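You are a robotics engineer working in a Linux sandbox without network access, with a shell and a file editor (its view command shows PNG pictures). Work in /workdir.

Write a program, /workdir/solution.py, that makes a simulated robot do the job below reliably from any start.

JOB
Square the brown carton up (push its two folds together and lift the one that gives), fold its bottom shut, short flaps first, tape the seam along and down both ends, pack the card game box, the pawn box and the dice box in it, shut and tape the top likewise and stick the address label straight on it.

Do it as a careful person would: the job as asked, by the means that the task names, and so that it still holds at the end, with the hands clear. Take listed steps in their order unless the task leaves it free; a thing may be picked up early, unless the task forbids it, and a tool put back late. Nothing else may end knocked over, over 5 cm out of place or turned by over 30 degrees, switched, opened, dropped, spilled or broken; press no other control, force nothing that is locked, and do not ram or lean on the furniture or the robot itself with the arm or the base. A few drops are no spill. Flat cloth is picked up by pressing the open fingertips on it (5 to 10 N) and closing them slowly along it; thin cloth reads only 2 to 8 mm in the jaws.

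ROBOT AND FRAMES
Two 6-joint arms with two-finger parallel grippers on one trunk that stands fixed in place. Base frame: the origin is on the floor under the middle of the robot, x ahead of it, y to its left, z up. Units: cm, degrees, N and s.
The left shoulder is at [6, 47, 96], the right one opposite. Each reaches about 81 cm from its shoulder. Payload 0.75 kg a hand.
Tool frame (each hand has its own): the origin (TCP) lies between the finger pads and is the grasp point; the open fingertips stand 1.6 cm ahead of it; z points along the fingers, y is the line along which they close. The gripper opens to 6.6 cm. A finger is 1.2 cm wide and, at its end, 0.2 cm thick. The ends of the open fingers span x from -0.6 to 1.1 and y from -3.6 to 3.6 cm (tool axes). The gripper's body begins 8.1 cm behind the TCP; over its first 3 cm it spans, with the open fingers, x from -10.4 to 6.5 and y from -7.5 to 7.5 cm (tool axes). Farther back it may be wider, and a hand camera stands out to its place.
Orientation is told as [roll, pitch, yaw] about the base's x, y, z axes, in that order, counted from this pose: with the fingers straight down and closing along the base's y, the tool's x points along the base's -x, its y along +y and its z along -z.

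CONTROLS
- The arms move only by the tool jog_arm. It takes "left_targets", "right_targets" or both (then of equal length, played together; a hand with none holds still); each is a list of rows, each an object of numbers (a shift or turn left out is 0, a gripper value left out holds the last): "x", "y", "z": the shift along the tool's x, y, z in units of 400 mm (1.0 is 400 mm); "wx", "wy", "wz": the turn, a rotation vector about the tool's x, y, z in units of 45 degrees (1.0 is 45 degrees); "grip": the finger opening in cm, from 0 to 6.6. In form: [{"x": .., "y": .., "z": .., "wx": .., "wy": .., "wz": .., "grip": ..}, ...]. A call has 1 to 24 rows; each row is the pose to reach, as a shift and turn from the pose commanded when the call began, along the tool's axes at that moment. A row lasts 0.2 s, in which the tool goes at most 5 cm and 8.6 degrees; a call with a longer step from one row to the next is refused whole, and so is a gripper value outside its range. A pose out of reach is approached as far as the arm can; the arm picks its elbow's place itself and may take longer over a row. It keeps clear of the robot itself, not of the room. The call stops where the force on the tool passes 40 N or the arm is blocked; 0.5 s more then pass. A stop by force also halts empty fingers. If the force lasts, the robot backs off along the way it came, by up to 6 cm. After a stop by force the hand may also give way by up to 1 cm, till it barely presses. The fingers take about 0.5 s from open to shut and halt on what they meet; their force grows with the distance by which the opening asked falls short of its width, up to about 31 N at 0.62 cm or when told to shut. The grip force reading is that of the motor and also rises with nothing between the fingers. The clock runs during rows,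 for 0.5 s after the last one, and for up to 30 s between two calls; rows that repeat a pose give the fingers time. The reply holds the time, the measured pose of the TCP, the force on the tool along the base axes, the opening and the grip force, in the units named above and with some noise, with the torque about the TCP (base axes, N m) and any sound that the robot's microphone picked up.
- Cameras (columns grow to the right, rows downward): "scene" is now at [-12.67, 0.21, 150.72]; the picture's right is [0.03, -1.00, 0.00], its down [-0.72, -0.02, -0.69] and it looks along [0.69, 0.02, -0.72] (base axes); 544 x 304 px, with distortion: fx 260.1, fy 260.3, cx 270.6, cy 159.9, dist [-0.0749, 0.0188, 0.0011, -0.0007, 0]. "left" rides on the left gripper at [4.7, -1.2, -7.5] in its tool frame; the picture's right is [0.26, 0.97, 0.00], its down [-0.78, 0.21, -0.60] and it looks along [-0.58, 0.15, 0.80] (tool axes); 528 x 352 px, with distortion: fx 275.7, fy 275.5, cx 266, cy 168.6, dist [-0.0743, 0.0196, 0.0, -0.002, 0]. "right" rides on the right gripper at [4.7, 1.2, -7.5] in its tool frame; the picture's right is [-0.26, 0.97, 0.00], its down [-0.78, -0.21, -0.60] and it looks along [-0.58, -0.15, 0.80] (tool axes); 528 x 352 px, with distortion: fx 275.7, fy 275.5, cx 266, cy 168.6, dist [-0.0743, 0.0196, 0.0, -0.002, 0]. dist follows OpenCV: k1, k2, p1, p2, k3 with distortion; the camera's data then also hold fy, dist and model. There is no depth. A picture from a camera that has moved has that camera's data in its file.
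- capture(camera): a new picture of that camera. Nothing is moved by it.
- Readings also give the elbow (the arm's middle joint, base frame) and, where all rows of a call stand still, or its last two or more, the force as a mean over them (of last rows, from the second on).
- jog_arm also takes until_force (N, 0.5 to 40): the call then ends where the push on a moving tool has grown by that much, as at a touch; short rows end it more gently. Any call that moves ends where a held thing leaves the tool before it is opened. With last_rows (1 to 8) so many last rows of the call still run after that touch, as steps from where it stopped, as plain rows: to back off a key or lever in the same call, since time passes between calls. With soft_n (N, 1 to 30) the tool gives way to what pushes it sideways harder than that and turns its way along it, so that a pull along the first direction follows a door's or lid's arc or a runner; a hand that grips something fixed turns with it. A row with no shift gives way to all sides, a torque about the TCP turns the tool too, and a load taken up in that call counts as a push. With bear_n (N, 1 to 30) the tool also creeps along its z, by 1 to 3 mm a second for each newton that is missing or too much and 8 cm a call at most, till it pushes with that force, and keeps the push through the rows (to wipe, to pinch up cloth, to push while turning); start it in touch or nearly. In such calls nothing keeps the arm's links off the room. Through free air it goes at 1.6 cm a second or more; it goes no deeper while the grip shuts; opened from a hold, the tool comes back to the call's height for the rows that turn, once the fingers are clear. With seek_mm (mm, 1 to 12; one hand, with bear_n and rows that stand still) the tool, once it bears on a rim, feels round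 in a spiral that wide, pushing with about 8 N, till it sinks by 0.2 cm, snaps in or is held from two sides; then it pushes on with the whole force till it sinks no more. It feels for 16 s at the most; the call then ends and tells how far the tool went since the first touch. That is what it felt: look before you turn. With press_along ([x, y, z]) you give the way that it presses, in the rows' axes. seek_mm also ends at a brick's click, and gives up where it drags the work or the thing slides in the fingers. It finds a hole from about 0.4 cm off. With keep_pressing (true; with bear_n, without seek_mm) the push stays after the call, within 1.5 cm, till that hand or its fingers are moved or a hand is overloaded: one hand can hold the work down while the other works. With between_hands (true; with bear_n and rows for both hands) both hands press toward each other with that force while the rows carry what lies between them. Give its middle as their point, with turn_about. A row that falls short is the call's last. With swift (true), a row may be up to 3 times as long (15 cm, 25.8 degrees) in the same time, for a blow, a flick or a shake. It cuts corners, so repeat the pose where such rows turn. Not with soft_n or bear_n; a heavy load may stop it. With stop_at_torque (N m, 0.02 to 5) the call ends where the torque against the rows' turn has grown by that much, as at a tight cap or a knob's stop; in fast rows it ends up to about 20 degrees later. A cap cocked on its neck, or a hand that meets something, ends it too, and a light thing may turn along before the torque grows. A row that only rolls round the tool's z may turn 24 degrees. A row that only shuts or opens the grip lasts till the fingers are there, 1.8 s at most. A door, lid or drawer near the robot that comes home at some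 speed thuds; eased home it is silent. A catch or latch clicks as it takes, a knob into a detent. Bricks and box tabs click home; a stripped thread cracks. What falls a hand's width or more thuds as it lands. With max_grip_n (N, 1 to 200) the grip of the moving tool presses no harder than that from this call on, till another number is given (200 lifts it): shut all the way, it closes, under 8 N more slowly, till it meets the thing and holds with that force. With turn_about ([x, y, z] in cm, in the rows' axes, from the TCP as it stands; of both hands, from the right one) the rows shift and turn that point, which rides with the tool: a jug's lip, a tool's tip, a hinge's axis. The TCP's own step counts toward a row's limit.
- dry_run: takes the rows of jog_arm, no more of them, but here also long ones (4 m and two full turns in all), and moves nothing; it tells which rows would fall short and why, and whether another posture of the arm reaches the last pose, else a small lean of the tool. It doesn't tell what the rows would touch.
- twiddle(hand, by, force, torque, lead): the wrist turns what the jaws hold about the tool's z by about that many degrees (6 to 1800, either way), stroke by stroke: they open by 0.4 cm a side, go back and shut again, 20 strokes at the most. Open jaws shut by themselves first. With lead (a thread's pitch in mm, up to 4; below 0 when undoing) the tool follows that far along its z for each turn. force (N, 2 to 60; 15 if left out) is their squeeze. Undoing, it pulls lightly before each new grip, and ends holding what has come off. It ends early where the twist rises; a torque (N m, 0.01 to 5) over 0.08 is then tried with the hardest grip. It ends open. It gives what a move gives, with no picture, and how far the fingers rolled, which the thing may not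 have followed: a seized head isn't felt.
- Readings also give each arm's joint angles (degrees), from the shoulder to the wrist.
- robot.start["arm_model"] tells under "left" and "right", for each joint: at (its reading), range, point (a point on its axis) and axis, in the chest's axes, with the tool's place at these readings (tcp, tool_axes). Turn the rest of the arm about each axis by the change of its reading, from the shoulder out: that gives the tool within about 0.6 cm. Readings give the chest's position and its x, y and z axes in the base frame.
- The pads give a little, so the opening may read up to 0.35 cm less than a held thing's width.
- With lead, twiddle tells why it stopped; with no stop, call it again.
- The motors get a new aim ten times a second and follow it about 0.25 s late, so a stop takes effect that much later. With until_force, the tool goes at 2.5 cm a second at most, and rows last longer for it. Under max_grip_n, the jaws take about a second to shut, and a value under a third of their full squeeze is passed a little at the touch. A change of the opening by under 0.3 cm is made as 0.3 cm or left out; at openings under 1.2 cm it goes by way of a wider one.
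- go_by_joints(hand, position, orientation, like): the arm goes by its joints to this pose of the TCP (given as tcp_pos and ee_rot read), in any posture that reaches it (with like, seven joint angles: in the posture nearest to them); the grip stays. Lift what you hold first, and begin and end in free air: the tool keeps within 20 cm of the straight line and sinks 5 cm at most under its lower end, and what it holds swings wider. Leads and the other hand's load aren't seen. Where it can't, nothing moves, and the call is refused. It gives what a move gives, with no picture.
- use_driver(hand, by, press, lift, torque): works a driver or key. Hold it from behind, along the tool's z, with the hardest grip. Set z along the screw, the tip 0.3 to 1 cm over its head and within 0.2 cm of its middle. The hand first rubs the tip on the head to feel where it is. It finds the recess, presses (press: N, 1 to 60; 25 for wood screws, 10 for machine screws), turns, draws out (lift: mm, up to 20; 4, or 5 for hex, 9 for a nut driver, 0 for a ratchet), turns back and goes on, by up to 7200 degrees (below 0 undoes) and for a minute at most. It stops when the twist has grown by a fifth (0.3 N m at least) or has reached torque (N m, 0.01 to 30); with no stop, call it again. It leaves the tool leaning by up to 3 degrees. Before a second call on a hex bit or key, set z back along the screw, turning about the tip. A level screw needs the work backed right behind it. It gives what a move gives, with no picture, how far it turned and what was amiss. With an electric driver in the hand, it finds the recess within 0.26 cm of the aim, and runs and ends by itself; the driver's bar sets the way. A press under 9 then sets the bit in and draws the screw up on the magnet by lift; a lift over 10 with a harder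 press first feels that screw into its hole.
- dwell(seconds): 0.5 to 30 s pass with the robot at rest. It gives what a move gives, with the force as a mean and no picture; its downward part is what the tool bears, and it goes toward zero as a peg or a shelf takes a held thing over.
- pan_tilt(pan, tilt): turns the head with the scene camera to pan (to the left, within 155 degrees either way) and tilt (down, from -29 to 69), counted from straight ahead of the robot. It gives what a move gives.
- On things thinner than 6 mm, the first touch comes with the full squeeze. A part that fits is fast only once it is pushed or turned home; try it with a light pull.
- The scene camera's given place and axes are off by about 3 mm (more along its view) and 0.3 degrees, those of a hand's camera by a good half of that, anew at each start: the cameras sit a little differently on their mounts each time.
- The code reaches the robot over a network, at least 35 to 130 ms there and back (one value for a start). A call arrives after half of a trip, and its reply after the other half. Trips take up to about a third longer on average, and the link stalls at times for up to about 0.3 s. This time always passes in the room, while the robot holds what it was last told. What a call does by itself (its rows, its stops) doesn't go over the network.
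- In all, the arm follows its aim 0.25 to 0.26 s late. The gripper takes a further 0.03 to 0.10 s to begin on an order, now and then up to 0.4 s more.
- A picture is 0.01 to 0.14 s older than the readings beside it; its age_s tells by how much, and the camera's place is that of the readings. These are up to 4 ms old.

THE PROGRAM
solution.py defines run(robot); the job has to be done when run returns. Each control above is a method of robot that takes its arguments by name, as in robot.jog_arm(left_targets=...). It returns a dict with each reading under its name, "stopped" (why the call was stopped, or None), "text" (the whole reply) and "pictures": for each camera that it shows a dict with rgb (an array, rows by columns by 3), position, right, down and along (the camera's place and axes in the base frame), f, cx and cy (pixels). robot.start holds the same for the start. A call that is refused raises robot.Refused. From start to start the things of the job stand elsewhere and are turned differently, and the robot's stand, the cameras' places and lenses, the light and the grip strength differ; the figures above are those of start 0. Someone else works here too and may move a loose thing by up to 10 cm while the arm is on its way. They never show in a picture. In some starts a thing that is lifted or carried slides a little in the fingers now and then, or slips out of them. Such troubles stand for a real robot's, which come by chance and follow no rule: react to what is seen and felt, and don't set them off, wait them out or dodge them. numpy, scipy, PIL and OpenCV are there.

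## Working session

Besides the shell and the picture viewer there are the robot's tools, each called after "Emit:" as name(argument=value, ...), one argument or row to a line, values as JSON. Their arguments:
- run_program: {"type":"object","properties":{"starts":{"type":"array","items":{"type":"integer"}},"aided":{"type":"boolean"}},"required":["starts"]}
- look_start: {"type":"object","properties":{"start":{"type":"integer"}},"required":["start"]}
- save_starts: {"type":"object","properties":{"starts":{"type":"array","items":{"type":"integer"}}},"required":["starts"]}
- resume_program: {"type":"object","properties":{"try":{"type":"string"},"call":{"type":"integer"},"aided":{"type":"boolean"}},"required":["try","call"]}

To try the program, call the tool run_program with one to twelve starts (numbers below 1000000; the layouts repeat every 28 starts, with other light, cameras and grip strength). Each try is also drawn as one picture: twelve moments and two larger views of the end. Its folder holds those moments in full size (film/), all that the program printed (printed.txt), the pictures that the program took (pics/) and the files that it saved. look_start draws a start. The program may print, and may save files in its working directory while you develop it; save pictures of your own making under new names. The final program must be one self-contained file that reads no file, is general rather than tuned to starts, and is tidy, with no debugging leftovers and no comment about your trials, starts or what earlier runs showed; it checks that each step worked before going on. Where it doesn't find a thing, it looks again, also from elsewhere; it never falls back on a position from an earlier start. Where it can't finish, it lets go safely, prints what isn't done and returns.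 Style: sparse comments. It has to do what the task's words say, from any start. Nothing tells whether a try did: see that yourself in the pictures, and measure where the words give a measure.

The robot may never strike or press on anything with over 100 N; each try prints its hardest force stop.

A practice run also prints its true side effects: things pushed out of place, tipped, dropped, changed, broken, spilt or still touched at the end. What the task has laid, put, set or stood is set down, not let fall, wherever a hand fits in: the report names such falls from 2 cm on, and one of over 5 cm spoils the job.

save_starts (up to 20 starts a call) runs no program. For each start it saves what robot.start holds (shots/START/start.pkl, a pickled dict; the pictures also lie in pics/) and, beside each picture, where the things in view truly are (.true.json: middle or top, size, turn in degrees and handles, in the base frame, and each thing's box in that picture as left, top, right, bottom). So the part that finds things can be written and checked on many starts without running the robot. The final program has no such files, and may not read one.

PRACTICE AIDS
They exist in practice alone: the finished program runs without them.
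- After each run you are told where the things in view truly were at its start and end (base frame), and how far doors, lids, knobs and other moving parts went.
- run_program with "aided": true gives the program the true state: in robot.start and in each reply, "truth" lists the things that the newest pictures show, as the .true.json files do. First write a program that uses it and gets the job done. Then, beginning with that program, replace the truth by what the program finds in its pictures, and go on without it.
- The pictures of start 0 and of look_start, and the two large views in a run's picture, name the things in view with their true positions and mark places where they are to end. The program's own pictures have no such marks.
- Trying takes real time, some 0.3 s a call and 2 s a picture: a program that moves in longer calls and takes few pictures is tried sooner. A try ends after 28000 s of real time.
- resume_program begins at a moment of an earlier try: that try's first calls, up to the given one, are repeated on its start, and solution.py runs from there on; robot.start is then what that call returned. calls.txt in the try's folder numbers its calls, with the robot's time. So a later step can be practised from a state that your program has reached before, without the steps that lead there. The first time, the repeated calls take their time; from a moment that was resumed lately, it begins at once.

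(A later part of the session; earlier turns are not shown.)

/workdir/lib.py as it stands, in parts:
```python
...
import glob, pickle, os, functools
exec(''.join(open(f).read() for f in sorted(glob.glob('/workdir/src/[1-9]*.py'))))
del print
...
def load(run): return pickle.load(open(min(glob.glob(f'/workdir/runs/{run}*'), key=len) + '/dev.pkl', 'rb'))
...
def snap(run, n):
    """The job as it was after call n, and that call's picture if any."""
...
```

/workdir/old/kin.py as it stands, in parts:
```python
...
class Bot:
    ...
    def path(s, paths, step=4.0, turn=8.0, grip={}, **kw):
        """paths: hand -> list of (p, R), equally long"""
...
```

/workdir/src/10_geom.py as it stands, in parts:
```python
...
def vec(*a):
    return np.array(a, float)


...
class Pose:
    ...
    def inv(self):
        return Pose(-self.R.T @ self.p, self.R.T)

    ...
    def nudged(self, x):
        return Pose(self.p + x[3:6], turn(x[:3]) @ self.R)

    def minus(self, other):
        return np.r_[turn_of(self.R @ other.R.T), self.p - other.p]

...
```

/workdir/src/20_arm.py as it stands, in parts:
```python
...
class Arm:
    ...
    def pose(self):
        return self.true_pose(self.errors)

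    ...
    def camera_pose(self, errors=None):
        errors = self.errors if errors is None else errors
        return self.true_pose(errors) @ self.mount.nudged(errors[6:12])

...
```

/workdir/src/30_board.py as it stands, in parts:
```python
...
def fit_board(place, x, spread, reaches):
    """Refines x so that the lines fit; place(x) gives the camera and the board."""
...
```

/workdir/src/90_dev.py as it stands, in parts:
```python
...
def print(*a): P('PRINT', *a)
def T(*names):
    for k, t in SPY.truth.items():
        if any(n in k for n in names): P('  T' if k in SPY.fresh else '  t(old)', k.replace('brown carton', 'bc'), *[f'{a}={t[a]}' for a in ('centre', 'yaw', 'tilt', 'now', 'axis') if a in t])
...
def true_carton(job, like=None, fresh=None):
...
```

```bash
cd /workdir && cat > tmp/s1.py <<'E'
import sys; sys.path.insert(0,'/workdir')
from lib import *
for a in sys.argv[1:]:
    run,lo,hi=a.split(':'); log={e['n']:e for e in load(run)['log']}
    j,_=snap(run,int(lo)); C=true_carton(j,j.carton); B=C.base
    print(run, 'base', B.p, B.yaw, 'ang', C.angle)
    for n in range(int(lo),int(hi)+1):
        if n not in load(run)['snaps']: continue
        j,_=snap(run,n); s=''
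        for arm in j.arms:
            at=vec(-0.55,0,1.6) if arm.name=='left' else vec(0,3.3,1.6)
            s+=f" | {arm.name[0]} tip {np.round(B.inv()@arm.pose@at,1)} goal {np.round((B.inv()@arm.goal@at)[1:],1)} F {np.round(B.R.T@arm.force,0)}"
        print(n,log[n]['call'][:3],re.sub(r' +',' ',s))
E
python3 tmp/s1.py 095_start102:22:25 095_start102:44:47 095_start102:55:58 095_start101:22:29 089_start74:22:29
```

```text
095_start102 base [ 50.87 -15.72  75.85] -8.584168108631038 ang 2.0
22 cap  | l tip [-3.2 8.3 6.2] goal [8.2 6.5] F [-6. 5. 1.] | r tip [ -2.9 -21.3 8.1] goal [-21.6 8.4] F [-4. -2. 1.]
23 jog  | l tip [-2.9 11.4 2.5] goal [12.4 0.8] F [-10. 7. 15.] | r tip [ -3.1 -21.5 1.3] goal [-21.4 1.3] F [-2. -1. 8.]
24 jog  | l tip [-2.6 11.3 2.4] goal [12.1 0.5] F [-13. 10. 21.] | r tip [ -3. -21.5 1.4] goal [-21.4 1.3] F [-2. -3. 8.]
25 jog  | l tip [-2.6 10. 2.5] goal [11.2 0.5] F [-3. 16. 17.] | r tip [ -3.4 -18.8 1.3] goal [-20.6 1.3] F [ -3. -10. 4.]
095_start102 base [45.33 -8.66 75.85] -7.996046633172301 ang 2.0
44 cap  | l tip [-3.1 8.2 6.7] goal [8.1 6.5] F [-6. 4. 0.] | r tip [ -3. -21.7 8.3] goal [-21.7 8.4] F [-4. -2. 1.]
45 jog  | l tip [-2.8 11.4 2.4] goal [12.3 0.8] F [-10. 8. 19.] | r tip [ -3. -21.5 1.4] goal [-21.5 1.3] F [-1. -2. 10.]
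46 jog  | l tip [-2.7 11.4 2.4] goal [12. 0.5] F [-15. 12. 26.] | r tip [ -3. -21.6 1.4] goal [-21.5 1.3] F [-2. -3. 9.]
47 jog  | l tip [-2.7 9.2 2.5] goal [11.1 0.5] F [ 1. 15. 16.] | r tip [ -3.5 -18.9 1.5] goal [-20.7 1.3] F [ -4. -14. 6.]
095_start102 base [43.63 -5.5  75.85] -6.0142512673779365 ang 2.0
55 cap  | l tip [-3.2 8.2 6.3] goal [8.2 6.5] F [-5. 4. 1.] | r tip [ -3. -21.6 8.2] goal [-21.6 8.4] F [-4. -2. 1.]
56 jog  | l tip [-2.8 11.5 2.3] goal [12.4 0.8] F [-12. 9. 23.] | r tip [ -2.9 -21.5 1.3] goal [-21.4 1.3] F [-1. -2. 9.]
57 jog  | l tip [-2.7 11.5 2.3] goal [12.1 0.5] F [-12. 10. 28.] | r tip [ -2.9 -21.5 1.3] goal [-21.4 1.3] F [-2. -3. 10.]
58 jog  | l tip [-2.6 9.6 2.4] goal [11.2 0.5] F [-3. 16. 19.] | r tip [ -3.5 -18.8 1.5] goal [-20.6 1.3] F [ -6. -16. 7.]
095_start101 base [45.19 -8.13 75.86] 5.935291499809573 ang 2.0
22 cap  | l tip [-2.9 8.3 6.4] goal [8.2 6.5] F [-6. 5. 0.] | r tip [ -2.9 -21.6 8.3] goal [-21.6 8.4] F [-4. -1. 1.]
23 jog  | l tip [-2.8 12.5 0.7] goal [12.4 0.7] F [-3. 4. 3.] | r tip [ -2.9 -21.5 1.2] goal [-21.4 1.3] F [ 1. -0. 2.]
24 jog  | l tip [-2.6 12.2 0.6] goal [12.1 0.5] F [-4. 7. 10.] | r tip [ -2.9 -21.4 1.2] goal [-21.4 1.3] F [ 1. -0. 3.]
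25 jog  | l tip [-2.4 11.2 0.6] goal [11.2 0.5] F [-4. 24. 10.] | r tip [ -3. -20.1 1.2] goal [-20.6 1.3] F [ -5. -17. 0.]
26 jog  | l tip [-2.3 11.2 0.6] goal [11.2 0.5] F [-4. 20. 4.] | r tip [ -3. -20. 2.9] goal [-20.5 3.1] F [ -0. -15. -5.]
27 cap  | l tip [-2.3 11.2 0.6] goal [11.2 0.5] F [-4. 20. 4.] | r tip [ -3. -20. 2.9] goal [-20.5 3.1] F [ -0. -15. -5.]
28 jog  | l tip [-2.4 11. 0.6] goal [11.2 0.6] F [ 1. 13. -1.] | r tip [ -2.7 -19.8 5. ] goal [-20.1 5. ] F [ -0. -14. -2.]
29 cap  | l tip [-2.4 11. 0.6] goal [11.2 0.6] F [ 1. 13. -1.] | r tip [ -2.7 -19.8 5. ] goal [-20.1 5. ] F [ -0. -14. -2.]
089_start74 base [ 50.68 -15.27  75.85] -8.90098027252192 ang 2.0
22 cap  | l tip [-2.9 8.4 6.2] goal [8.3 6.5] F [-6. 6. -0.] | r tip [ -2.9 -21.5 8.3] goal [-21.5 8.4] F [-4. -1. 0.]
23 jog  | l tip [-2.5 12.6 0.5] goal [12.5 0.8] F [-5. 5. 3.] | r tip [ -2.9 -21.3 1.2] goal [-21.3 1.3] F [1. 1. 2.]
24 jog  | l tip [-2.4 12.3 0.5] goal [12.2 0.5] F [-7. 7. 9.] | r tip [ -2.9 -21.3 1.1] goal [-21.3 1.3] F [2. 1. 3.]
25 jog  | l tip [-2.5 11.3 0.6] goal [11.3 0.5] F [-6. 22. 7.] | r tip [ -3. -19.9 1.2] goal [-20.5 1.3] F [ -4. -17. 3.]
26 jog  | l tip [-2.6 11.2 0.6] goal [11.3 0.5] F [-5. 18. 3.] | r tip [ -2.9 -19.8 3.1] goal [-20.4 3.1] F [ -1. -12. -4.]
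27 cap  | l tip [-2.6 11.2 0.6] goal [11.3 0.5] F [-5. 18. 3.] | r tip [ -2.9 -19.8 3.1] goal [-20.4 3.1] F [ -1. -12. -4.]
28 jog  | l tip [-2.7 11.2 0.6] goal [11.3 0.6] F [-2. 16. 1.] | r tip [ -2.7 -19.4 5.1] goal [-20. 5.] F [ -1. -13. -3.]
29 cap  | l tip [-2.7 11.2 0.6] goal [11.3 0.6] F [-2. 16. 1.] | r tip [ -2.7 -19.4 5.1] goal [-20. 5.] F [ -1. -13. -3.]
```

View /workdir/runs/095_start102/film.png

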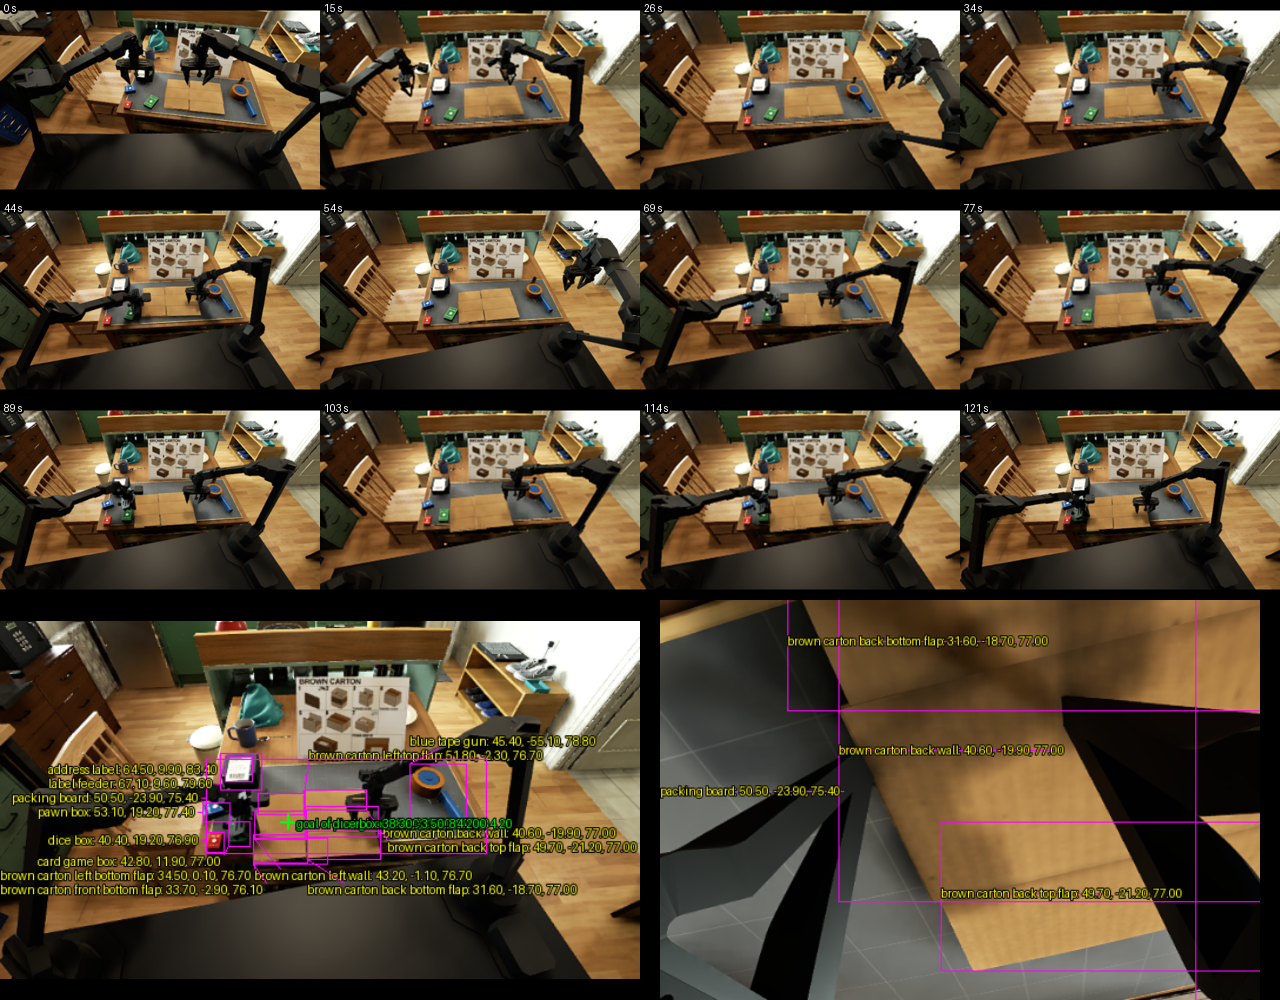

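```bash
cd /workdir && cat src/30_board.py; cat > tmp/s2.py <<'E'
import sys; sys.path.insert(0,'/workdir')
from lib import *
for run in sys.argv[1:]:
    d=load(run)
    for n in sorted(d['pics']):
        if n>18: break
        if d['pics'][n][0]=='scene': continue
        j0,_=snap(run,n-1); j,cam=snap(run,n); arm=getattr(j,cam.name); a0=getattr(j0,cam.name)
        print(run,n,cam.name,'err',arm.errors[:6],arm.errors[12:],'sd',np.sqrt(np.diag(arm.doubt))[:6],'chg',arm.camera_pose().minus(arm.camera_pose(a0.errors)))
E
python3 tmp/s2.py 095_start102 095_start101; ./pic 3 1 095_start102:9 095_start102:12 095_start102:15 2>&1 | tail -3
```

```text
MAT = (18.4, 43.4)


def board_lines():
    """Points and tangents on the mat's 5 cm grid and, running clockwise, on its rim."""
    points, tangents, rim = [], [], []
    for axis in (0, 1):
        along = np.eye(3)[1 - axis]
        runs = np.arange(0.6 - MAT[1 - axis], MAT[1 - axis] - 0.5, 1.0)
        grid = [(c, 1, False) for c in range(-40, 41, 5) if abs(c) < MAT[axis] - 1]
        for place, way, edge in grid + [(s * MAT[axis], s * (1 - 2 * axis), True) for s in (-1, 1)]:
            points += [np.eye(3)[axis] * place + along * r for r in runs]
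            tangents += [along * way] * len(runs)
            rim += [edge] * len(runs)
    return np.array(points), np.array(tangents), np.array(rim)


LINE_POINTS, LINE_TANGENTS, ON_RIM = board_lines()


def match_board(camera, board, reach):
    points = board @ LINE_POINTS
    uv, normal, rgb = camera.across(points, LINE_TANGENTS @ board.R.T, reach + 3)
    grey, sat = np.log(rgb.mean(2) + 8), saturation(rgb)

    def at(a, k):
        return a[:, 6 + k:a.shape[1] - 6 + k]

    ridge = at(grey, 0) - np.maximum(at(grey, -6) + at(grey, -4), at(grey, 6) + at(grey, 4)) / 2
    ridge[(at(sat, 0) > 0.3) | (at(grey, 0) < np.log(45)) | (np.abs(at(grey, -6) - at(grey, 6)) > 0.12)] = 0
    edge = (at(rgb, 2) - at(rgb, -2))[..., 0] / 255
    edge[(at(sat, -6) > 0.3) | (at(grey, -6) < np.log(40)) | (at(rgb, 3)[..., 0] < 140)] = 0
    offset, height = peaks(np.where(ON_RIM[:, None], edge / 0.12, ridge / 0.03))
    found = height > 1
    return found, (uv + offset[:, None] * normal)[found], normal[found]


def fit_board(place, x, spread, reaches):
    """Refines x so that the lines fit; place(x) gives the camera and the board."""
    for reach in reaches:
        found, seen, normal = match_board(*place(x), reach)

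        def misses(x):
            moved, there = place(x)
            return np.r_[((moved.project(there @ LINE_POINTS[found]) - seen) * normal).sum(1), 2 * x / spread]

        fit = least_squares(misses, x, loss='cauchy', f_scale=max(reach / 6, 0.4), max_nfev=15)
        x = fit.x
    good = np.abs(fit.fun[:-len(x)]) < 0.5
    return x, int(good.sum()), fit.jac[:-len(x)][good]


def locate_camera(camera, board, slack):
    """The camera's true pose and its covariance from the board's lines, or None."""
    spread = np.repeat([slack, 0.25 * slack + 0.2], 3)
    starts = [np.zeros(6)]
    if slack > 2:
        starts += [np.r_[2.3 * (np.array(s) * 2 - 1), 0, 0, 0] for s in np.ndindex(2, 2, 2)]
    reaches = (16, 9, 5, 3) if slack > 1 else (8, 4, 3)
    fits = [fit_board(lambda x: (camera.at(camera.pose.nudged(x)), board), x, spread, reaches) for x in starts]
    x, count, J = max(fits, key=lambda fit: fit[1] - 20 * np.linalg.norm(fit[0][3:]))
    if count < 50 or np.abs(x / spread).max() > 4:
        return None
    return camera.pose.nudged(x), np.linalg.inv(J.T @ J / 0.5 ** 2 + np.diag(0.1 / spread ** 2))


def ground(camera, centre, half, step, z=TABLE):
    """The picture laid flat on a level: colours and points on a grid along the axes of centre."""
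    a, b = np.meshgrid(*(np.arange(-h, h + 1e-6, step) for h in half), indexing='ij')
    points = centre @ np.stack([a, b, 0 * a], -1)
    points[..., 2] = z
    return camera.sample(points), points


def find_board(camera):
    """The board's pose: x away from the robot, y to the left along its length."""
    rgb, points = ground(camera, flat_pose(50, -10, 0), (60, 90), 1.0)
    grey = np.nan_to_num((saturation(rgb) < 0.22) & (rgb.mean(2) > 45)).astype(np.float32)
    a, b = np.meshgrid(np.arange(-38, 39), np.arange(-56, 57), indexing='ij')
    best = (0, None)
    for yaw in range(-30, 31, 2):
        local = np.abs(np.stack([a, b, 0 * a], -1) @ turn(Z * yaw))
        out = np.maximum(local[..., 0] - MAT[0], local[..., 1] - MAT[1])
        shape = ((out < 0) & (out > -4)).astype(np.float32) - ((out > 0) & (out < 3))
        score = cv2.filter2D(grey, -1, shape, borderType=cv2.BORDER_CONSTANT)
        if score.max() > best[0]:
            best = (score.max(), (*points[np.unravel_index(score.argmax(), score.shape)][:2], yaw))
    if best[1] is None:
        return None
    x, count, _ = fit_board(lambda x: (camera, flat_pose(*(best[1] + x))), np.zeros(3), vec(3, 3, 3), (8, 4, 3))
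    return flat_pose(*(best[1] + x)) if count > 50 else None
095_start102 8 right err [-0.86  0.78 -1.59  2.14  1.08 -2.37] [ 0.53 -0.22  0.01] sd [0.88 1.01 1.41 0.38 0.62 0.89] chg [ 2.92  0.47  1.04  1.   -0.46  0.44]
095_start102 9 left err [-0.15 -1.82  2.16  0.8  -3.66 -3.73] [-0.75  0.72 -0.04] sd [0.92 1.01 1.45 0.38 0.79 0.98] chg [-3.29 -3.14 -2.01 -1.13  1.07 -0.14]
095_start102 11 right err [-1.38  0.29 -0.82  2.06  1.06 -2.88] [0.91 0.19 0.01] sd [0.72 0.69 1.08 0.3  0.58 0.73] chg [ 0.16  0.2  -0.09  0.31 -0.17  0.02]
095_start102 12 left err [-2.7  -0.58 -0.01  0.21  0.12 -5.55] [-1.02 -1.82 -0.02] sd [0.63 0.72 1.04 0.17 0.5  0.67] chg [ 1.    3.    0.76  1.66 -0.08  0.18]
095_start102 14 right err [-1.05  0.39 -0.67  2.12  0.83 -2.63] [0.91 0.01 0.03] sd [0.3  0.36 0.58 0.11 0.42 0.36] chg [ 0.05  0.05  0.08 -0.26  0.05 -0.01]
095_start102 15 left err [-1.74 -0.86 -0.76  0.98  1.66 -4.22] [ 0.24 -0.99 -0.01] sd [0.42 0.54 0.81 0.13 0.43 0.46] chg [-0.18  1.81  0.22  1.09 -0.29  0.26]
095_start101 8 right err [-0.17  0.02 -0.56  3.09 -0.91 -4.07] [ 0.08 -0.33 -0.01] sd [0.88 1.01 1.4  0.36 0.62 0.9 ] chg [ 4.56 -1.2   3.06  0.3  -0.13  0.19]
095_start101 9 left err [ 0.43 -0.13  0.11 -2.81 -0.94  0.07] [-0.1   0.04 -0.01] sd [0.87 1.   1.44 0.32 0.67 0.88] chg [ 1.99 -2.22 -0.59  0.03  0.23 -0.41]
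095_start101 11 right err [-0.96 -0.59  0.36  2.92 -1.01 -4.89] [ 0.55  0.3  -0.01] sd [0.72 0.64 1.03 0.28 0.57 0.73] chg [ 0.14  0.13 -0.06  0.46 -0.25  0.03]
095_start101 12 left err [ 0.47 -0.47  0.88 -2.57 -1.39 -0.12] [0.25 0.08 0.02] sd [0.66 0.75 1.11 0.16 0.52 0.69] chg [-0.31  0.04 -0.19  0.16  0.19 -0.07]
095_start101 14 right err [-0.37  0.04 -0.58  3.07 -0.95 -4.28] [ 0.32 -0.13 -0.01] sd [0.31 0.36 0.59 0.11 0.42 0.37] chg [ 0.51 -0.08 -0.02 -0.37  0.27  0.13]
095_start101 15 left err [ 0.34 -0.29  0.72 -2.6  -1.36 -0.23] [ 0.1  -0.01  0.02] sd [0.39 0.57 0.83 0.12 0.42 0.43] chg [ 0.11 -0.04  0.04 -0.06 -0.05 -0.01]
```

View /workdir/tmp/m.png

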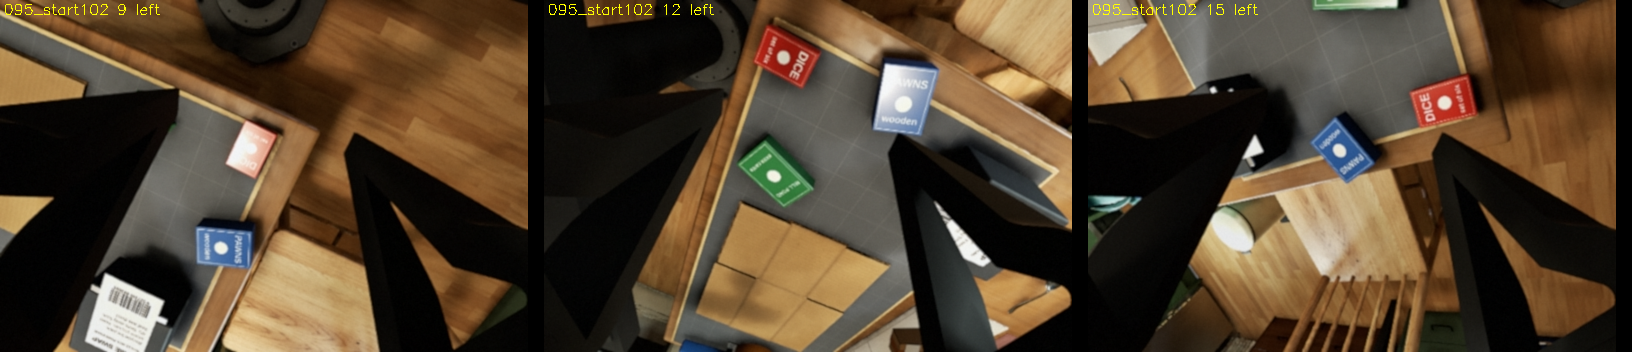

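```bash
cd /workdir && ls runs | sed 's/_start/ /' | awk '{a[$1]=a[$1]" "$2} END{for(k in a) print k":"a[k]}' | sort | tail -28; du -sh runs; df -h . | tail -1
```

```text
068: 1 3 4 5
069: 13 5
070: 16 17 7 8
071: 7
072: 10 11 12 9
073: 14 15 18 19
074: 1 12 19 7
075: 28 30 34 41
076: 28
077: 28
078: 28
079: 28
080: 31 32 33 36 37 38 39 42
081: 32
082: 42
083: 29 35 40 43 44 45 46 47
084: 45
085: 45
086: 47
087: 56 57 58 59 60 61 62 63 64 65 66 67
088: 62
089: 66 68 69 70 71 72 73 74 75 84 85 86
090: 47
091: 68
092: 71
093: 87 88 89 90 91 92 93 94 95 96 97 98
094: 90
095: 100 101 102 103 112 113 114 115 116 117 90 99
9.3G	runs
/dev/vda        252G   13G   69G  16% /
```

```bash
cd /workdir && cat > tmp/s3.py <<'E'
import sys; sys.path.insert(0,'/workdir')
from lib import *
import glob, os
for path in sorted(glob.glob('runs/08[0379]_*')+glob.glob('runs/09[35]_*')):
    run=os.path.basename(path); d=load(run); s={'left':'','right':''}
    for n in sorted(d['pics']):
        if n>18: break
        if d['pics'][n][0]=='scene': continue
        j0,_=snap(run,n-1); j,cam=snap(run,n); arm=getattr(j,cam.name); a0=getattr(j0,cam.name)
        jf,_=snap(run,18); e=getattr(jf,cam.name).errors
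        c=arm.camera_pose().minus(arm.camera_pose(a0.errors))
        cam=cam.at(arm.camera_pose(e))
        x,count,J=fit_board(lambda x:(cam.at(cam.pose.nudged(x)),j.board),np.zeros(6),np.repeat([0.7,0.37],3),(8,4,3))
        s[cam.name]+=f" {count:3d} {np.linalg.norm(c[:3]):.1f}/{np.linalg.norm(c[3:]):.1f} r{np.linalg.norm(x[:3]):.1f}"
    print(run[4:].replace('start',''), f'y{j.board.p[1]:.0f} x{j.board.p[0]:.0f} {j.board.yaw:.0f}', 'L',s['left'],'| R',s['right'])
E
python3 tmp/s3.py
```

```text
31 y-20 x51 5 L  175 1.9/0.7 r0.1 345 0.5/0.1 r0.1 182 0.0/0.0 r0.1 | R  180 5.1/0.5 r0.1  97 0.2/0.2 r0.1 114 0.3/0.3 r0.1
32 y-7 x46 4 L  190 4.4/0.6 r0.1 206 0.3/0.1 r0.0 173 0.5/0.1 r0.1 | R  184 3.9/1.1 r0.1 177 0.2/0.3 r0.0 177 0.6/0.4 r0.1
33 y-23 x45 2 L  126 2.0/1.1 r0.3 255 0.7/0.2 r0.1  95 0.3/0.4 r0.2 | R  279 2.2/0.3 r0.1 230 0.3/0.2 r0.1 182 0.3/0.2 r0.1
36 y-18 x48 -4 L  168 1.3/0.8 r0.1 271 0.2/0.3 r0.1 177 0.1/0.2 r0.1 | R  244 1.8/0.2 r0.1 151 0.1/0.2 r0.1 147 0.3/0.2 r0.1
37 y-25 x48 -4 L  135 4.1/1.6 r0.2 323 0.3/0.2 r0.1 134 0.5/0.1 r0.2 | R  240 2.0/0.8 r0.1 131 0.3/0.2 r0.1 150 0.2/0.2 r0.1
38 y-16 x50 11 L  172 3.2/0.2 r0.1 211 0.1/0.2 r0.0 154 0.3/0.2 r0.1 | R  281 5.9/0.6 r0.1 164 0.4/0.1 r0.1 164 0.5/0.2 r0.1
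39 y-23 x45 -6 L  150 4.0/0.5 r0.0 322 0.3/0.2 r0.0 145 0.0/0.0 r0.0 | R  227 2.6/0.6 r0.1 125 0.1/0.3 r0.0 171 0.2/0.2 r0.1
42 y-22 x45 -7 L  180 7.2/1.1 r0.2 326 0.7/0.2 r0.1 147 0.1/0.1 r0.1 | R  178 4.0/0.5 r0.1 199 0.4/0.4 r0.1 182 0.5/0.1 r0.1
29 y-22 x49 -14 L  124 5.0/0.6 r0.1 282 0.8/0.4 r0.1 189 0.1/0.1 r0.1 | R  192 1.3/0.6 r0.1 171 0.1/0.4 r0.1 191 0.2/0.1 r0.2
35 y-13 x48 5 L  192 2.9/0.3 r0.1 259 0.3/0.2 r0.1 167 0.1/0.0 r0.0 | R  277 5.3/0.7 r0.1 195 0.2/0.4 r0.0 175 0.3/0.2 r0.1
40 y-9 x49 -10 L  212 1.9/0.7 r0.1 258 0.2/0.2 r0.1 197 0.1/0.1 r0.1 | R  222 3.6/0.6 r0.1 224 0.1/0.2 r0.1 225 0.2/0.2 r0.0
43 y-9 x47 10 L  207 4.1/0.4 r0.1 240 0.1/0.2 r0.0 194 0.3/0.2 r0.1 | R  220 3.0/0.5 r0.0 210 0.2/0.3 r0.1 169 0.1/0.3 r0.1
44 y-12 x50 5 L  276 3.8/1.5 r0.1 302 0.6/0.5 r0.1 210 0.1/0.1 r0.0 | R  280 2.9/0.7 r0.1 214 0.2/0.4 r0.1 187 0.1/0.1 r0.1
45 y-17 x47 6 L  147 2.9/1.1 r0.0 201 0.2/0.3 r0.0 153 0.2/0.1 r0.1 | R  225 5.7/1.1 r0.1 125 0.3/0.1 r0.2 131 0.4/0.3 r0.1
46 y-24 x51 -8 L   96 2.6/0.5 r0.1 220 0.3/0.1 r0.1 121 0.4/0.2 r0.2 | R  249 3.4/0.6 r0.1 138 0.4/0.2 r0.1 132 0.1/0.1 r0.1
47 y-9 x51 -1 L  248 1.0/0.9 r0.2 292 0.6/0.3 r0.2 203 0.5/0.2 r0.2 | R  292 6.8/1.5 r0.1 193 0.2/0.3 r0.1 182 0.4/0.2 r0.1
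56 y-18 x48 -6 L  211 3.9/1.3 r0.1 271 0.3/0.1 r0.1 170 0.1/0.1 r0.1 | R  216 2.6/0.6 r0.0 149 0.4/0.4 r0.1 167 0.4/0.6 r0.1
57 y-22 x49 -14 L  162 5.1/1.1 r0.1 365 0.4/0.3 r0.1 202 0.4/0.1 r0.1 | R  200 1.0/0.4 r0.1 181 0.3/0.2 r0.1 192 0.1/0.2 r0.0
58 y-5 x53 15 L  176 3.5/0.9 r0.2 186 0.3/0.1 r0.1 125 0.2/0.1 r0.1 | R  210 7.6/0.3 r0.1 246 0.1/0.7 r0.1 189 0.3/0.1 r0.2
59 y-20 x51 5 L  175 2.2/0.5 r0.0 348 0.2/0.2 r0.0 179 0.1/0.2 r0.1 | R  164 5.3/0.4 r0.1  96 0.3/0.2 r0.1 106 0.3/0.4 r0.1
60 y-8 x46 4 L  226 4.4/0.4 r0.1 250 0.3/0.2 r0.1 193 0.2/0.2 r0.1 | R  188 4.0/0.7 r0.1 242 0.2/0.1 r0.1 207 0.1/0.1 r0.0
61 y-22 x45 2 L  125 2.2/0.9 r0.5 252 0.9/0.3 r0.1 103 0.5/0.3 r0.2 | R  228 2.3/0.3 r0.0 156 0.3/0.3 r0.1 125 0.5/0.3 r0.1
62 y-12 x47 6 L  246 2.7/1.1 r0.1 238 0.4/0.2 r0.1 205 0.1/0.3 r0.1 | R  271 2.9/1.1 r0.2 257 0.1/0.5 r0.1 181 0.6/0.3 r0.2
63 y-13 x49 6 L  214 2.3/0.4 r0.1 266 0.3/0.1 r0.1 174 0.1/0.1 r0.1 | R  236 5.5/0.5 r0.1 143 0.1/0.1 r0.1 129 0.3/0.1 r0.1
64 y-18 x49 -4 L  201 1.2/0.3 r0.0 341 0.1/0.3 r0.1 190 0.1/0.1 r0.0 | R  245 1.7/0.4 r0.1 141 0.3/0.2 r0.2 148 0.3/0.3 r0.2
65 y-25 x47 -5 L  118 3.8/1.4 r0.1 247 0.4/0.3 r0.1 127 0.2/0.1 r0.1 | R  230 1.9/0.2 r0.1 134 0.1/0.2 r0.0 141 0.3/0.1 r0.1
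66 y-15 x50 11 L  209 3.1/0.2 r0.1 280 0.3/0.3 r0.1 182 0.2/0.0 r0.1 | R  231 6.0/0.4 r0.1 160 0.1/0.4 r0.0 111 0.2/0.2 r0.1
67 y-23 x45 -6 L  162 3.7/0.6 r0.2 345 0.6/0.2 r0.2 150 0.3/0.1 r0.1 | R  207 2.4/0.3 r0.1 140 0.2/0.2 r0.2 182 0.1/0.2 r0.1
66 y-15 x50 11 L  212 3.1/0.2 r0.1 274 0.4/0.3 r0.1 178 0.2/0.1 r0.1 | R  232 5.9/0.4 r0.1 155 0.1/0.4 r0.1 112 0.2/0.2 r0.1
68 y-10 x51 -10 L  214 1.7/0.9 r0.0 263 0.2/0.2 r0.1 189 0.2/0.2 r0.1 | R  159 3.5/0.5 r0.1 166 0.2/0.5 r0.1 168 0.1/0.3 r0.1
69 y-14 x48 -11 L  167 2.7/0.6 r0.1 249 0.7/0.4 r0.3 162 0.3/0.1 r0.3 | R  171 3.1/1.2 r0.1 145 0.4/0.2 r0.1 179 0.4/0.1 r0.1
70 y-22 x46 -7 L  168 7.3/1.4 r0.0 301 0.3/0.1 r0.0 150 0.1/0.1 r0.1 | R  147 3.8/0.6 r0.0 138 0.1/0.7 r0.0 147 0.1/0.2 r0.1
71 y-9 x47 10 L  225 4.5/0.5 r0.1 249 0.3/0.3 r0.1 201 0.1/0.1 r0.1 | R  225 2.9/0.7 r0.1 196 0.1/0.2 r0.0 174 0.3/0.2 r0.1
72 y-12 x50 5 L  270 3.8/1.3 r0.1 264 0.4/0.2 r0.1 202 0.1/0.2 r0.0 | R  271 3.2/0.7 r0.1 177 0.2/0.2 r0.1 176 0.3/0.1 r0.1
73 y-16 x48 6 L  156 2.9/1.0 r0.1 261 0.2/0.3 r0.1 177 0.1/0.1 r0.1 | R  179 5.7/0.8 r0.1 114 0.3/0.2 r0.1 112 0.3/0.3 r0.1
74 y-23 x51 -9 L  146 3.5/1.6 r0.1 324 0.5/0.3 r0.1 179 0.2/0.1 r0.1 | R  304 3.2/0.8 r0.1 173 0.1/0.3 r0.0 163 0.2/0.1 r0.1
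75 y-9 x50 -1 L  233 1.0/0.7 r0.1 266 0.2/0.3 r0.0 182 0.1/0.1 r0.1 | R  291 6.7/1.6 r0.1 218 0.1/0.3 r0.1 195 0.6/0.4 r0.1
84 y-18 x48 -6 L  151 4.2/0.9 r0.1 213 0.2/0.5 r0.1 141 0.1/0.2 r0.1 | R  201 2.5/0.3 r0.1 127 0.1/0.2 r0.1 146 0.1/0.3 r0.1
85 y-22 x49 -14 L  138 4.8/0.4 r0.2 324 0.7/0.3 r0.1 203 0.2/0.2 r0.1 | R  190 1.6/0.7 r0.1 162 0.4/0.4 r0.1 180 0.3/0.1 r0.1
86 y-5 x53 15 L  261 3.1/0.8 r0.1 253 0.0/0.5 r0.1 193 0.2/0.1 r0.1 | R  215 7.9/0.3 r0.1 241 0.3/0.5 r0.0 191 0.7/0.1 r0.2
87 y-20 x51 5 L  172 2.3/0.6 r0.1 301 0.3/0.4 r0.1 171 0.1/0.2 r0.1 | R  202 5.3/0.8 r0.2 100 0.4/0.4 r0.2 119 0.2/0.3 r0.1
88 y-7 x45 4 L  185 4.3/0.2 r0.0 214 0.1/0.2 r0.0 163 0.1/0.2 r0.1 | R  168 4.2/0.7 r0.1 171 0.3/0.3 r0.1 149 0.2/0.1 r0.1
89 y-23 x45 2 L  121 1.8/1.0 r0.2 274 0.8/0.5 r0.1 102 0.1/0.1 r0.1 | R  268 2.1/0.6 r0.0 216 0.1/0.2 r0.0 162 0.0/0.1 r0.0
90 y-11 x48 7 L  176 3.3/1.3 r0.1 188 0.1/0.3 r0.1 163 0.1/0.3 r0.1 | R  249 3.6/0.7 r0.2 183 0.3/0.2 r0.0 156 0.4/0.1 r0.1
91 y-13 x49 6 L  222 2.2/0.6 r0.1 259 0.2/0.2 r0.0 183 0.1/0.1 r0.1 | R  291 5.4/0.7 r0.1 206 0.1/0.2 r0.0 168 0.2/0.2 r0.0
92 y-17 x50 -4 L  109 1.0/2.0 r0.2 200 1.0/0.5 r0.1 107 0.3/0.1 r0.1 | R  188 2.1/1.7 r0.1 121 0.1/0.5 r0.1 112 0.1/0.2 r0.1
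93 y-24 x48 -4 L  134 4.0/1.4 r0.1 290 0.3/0.3 r0.1 143 0.5/0.3 r0.1 | R  218 2.1/0.3 r0.1 138 0.3/0.3 r0.1 139 0.2/0.2 r0.1
94 y-15 x51 11 L  168 2.8/1.0 r0.0 212 0.2/0.1 r0.1 153 0.2/0.1 r0.1 | R  184 5.9/1.1 r0.1 121 0.4/0.4 r0.1  86 0.4/0.1 r0.1
95 y-23 x45 -7 L  162 3.4/0.4 r0.0 366 0.3/0.2 r0.0 158 0.0/0.1 r0.0 | R  199 2.5/0.5 r0.1 127 0.1/0.2 r0.1 164 0.1/0.3 r0.1
96 y-10 x51 -10 L  226 1.8/0.7 r0.1 263 0.2/0.1 r0.1 195 0.1/0.1 r0.1 | R  195 3.7/0.7 r0.1 186 0.3/0.4 r0.1 189 0.3/0.3 r0.0
97 y-15 x48 -11 L  199 2.8/0.6 r0.0 287 0.2/0.1 r0.1 188 0.4/0.1 r0.1 | R  222 3.1/1.0 r0.1 172 0.4/0.3 r0.1 192 0.3/0.1 r0.2
98 y-22 x46 -6 L  173 7.7/1.6 r0.1 339 0.3/0.3 r0.1 159 0.2/0.1 r0.1 | R  173 4.0/1.4 r0.1 194 0.1/0.1 r0.1 158 0.3/0.3 r0.1
100 y-12 x51 5 L  241 4.0/1.7 r0.1 234 0.4/0.2 r0.0 186 0.1/0.2 r0.1 | R  253 3.0/1.0 r0.1 167 0.2/0.4 r0.1 145 0.1/0.1 r0.0
101 y-16 x48 6 L  146 3.0/0.5 r0.1 225 0.4/0.3 r0.1 153 0.1/0.1 r0.1 | R  273 5.6/0.4 r0.1 153 0.2/0.5 r0.2 160 0.5/0.5 r0.1
102 y-24 x52 -8 L  104 5.0/1.6 r1.7 237 3.3/1.7 r0.6 139 1.8/1.2 r1.8 | R  293 3.1/1.2 r0.0 149 0.3/0.4 r0.1 149 0.1/0.3 r0.1
103 y-8 x50 -1 L  147 0.9/1.1 r0.1 203 0.3/0.3 r0.1 133 0.1/0.2 r0.1 | R  282 7.0/1.1 r0.1 219 0.3/0.4 r0.2 192 0.4/0.3 r0.1
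112 y-17 x47 -7 L  248 4.0/1.4 r0.1 329 0.5/0.2 r0.1 188 0.2/0.1 r0.1 | R  209 2.9/1.1 r0.1 144 0.2/0.4 r0.1 188 0.4/0.2 r0.1
113 y-21 x49 -14 L  123 4.9/0.9 r0.1 300 0.7/0.5 r0.1 175 0.2/0.0 r0.1 | R  207 1.4/1.1 r0.1 163 0.1/0.6 r0.0 189 0.2/0.0 r0.1
114 y-5 x53 15 L  243 3.2/0.8 r0.1 238 0.2/0.2 r0.1 180 0.4/0.1 r0.2 | R  218 7.7/0.6 r0.2 229 0.2/0.3 r0.1 191 0.5/0.1 r0.1
115 y-20 x50 5 L  174 1.9/0.3 r0.2 364 0.4/0.2 r0.1 170 0.2/0.2 r0.2 | R  261 5.0/1.2 r0.1 167 0.2/0.2 r0.1 162 0.2/0.2 r0.1
116 y-7 x45 4 L  172 4.5/0.6 r0.1 204 0.6/0.3 r0.2 158 0.1/0.1 r0.1 | R  183 4.1/0.5 r0.1 214 0.2/0.2 r0.0 211 0.4/0.2 r0.1
117 y-23 x45 2 L  126 2.1/0.7 r0.3 285 1.1/0.4 r0.2 101 0.2/0.1 r0.1 | R  257 2.2/0.6 r0.1 176 0.2/0.1 r0.1 134 0.0/0.1 r0.0
90 y-11 x48 7 L  174 3.2/1.2 r0.1 189 0.1/0.3 r0.1 165 0.1/0.2 r0.1 | R  251 3.6/0.7 r0.1 181 0.2/0.2 r0.0 148 0.5/0.1 r0.1
99 y-8 x48 10 L  212 4.3/1.0 r0.1 242 0.6/0.4 r0.1 193 0.3/0.2 r0.1 | R  219 3.0/1.4 r0.1 185 0.2/0.3 r0.0 178 0.5/0.3 r0.1
```

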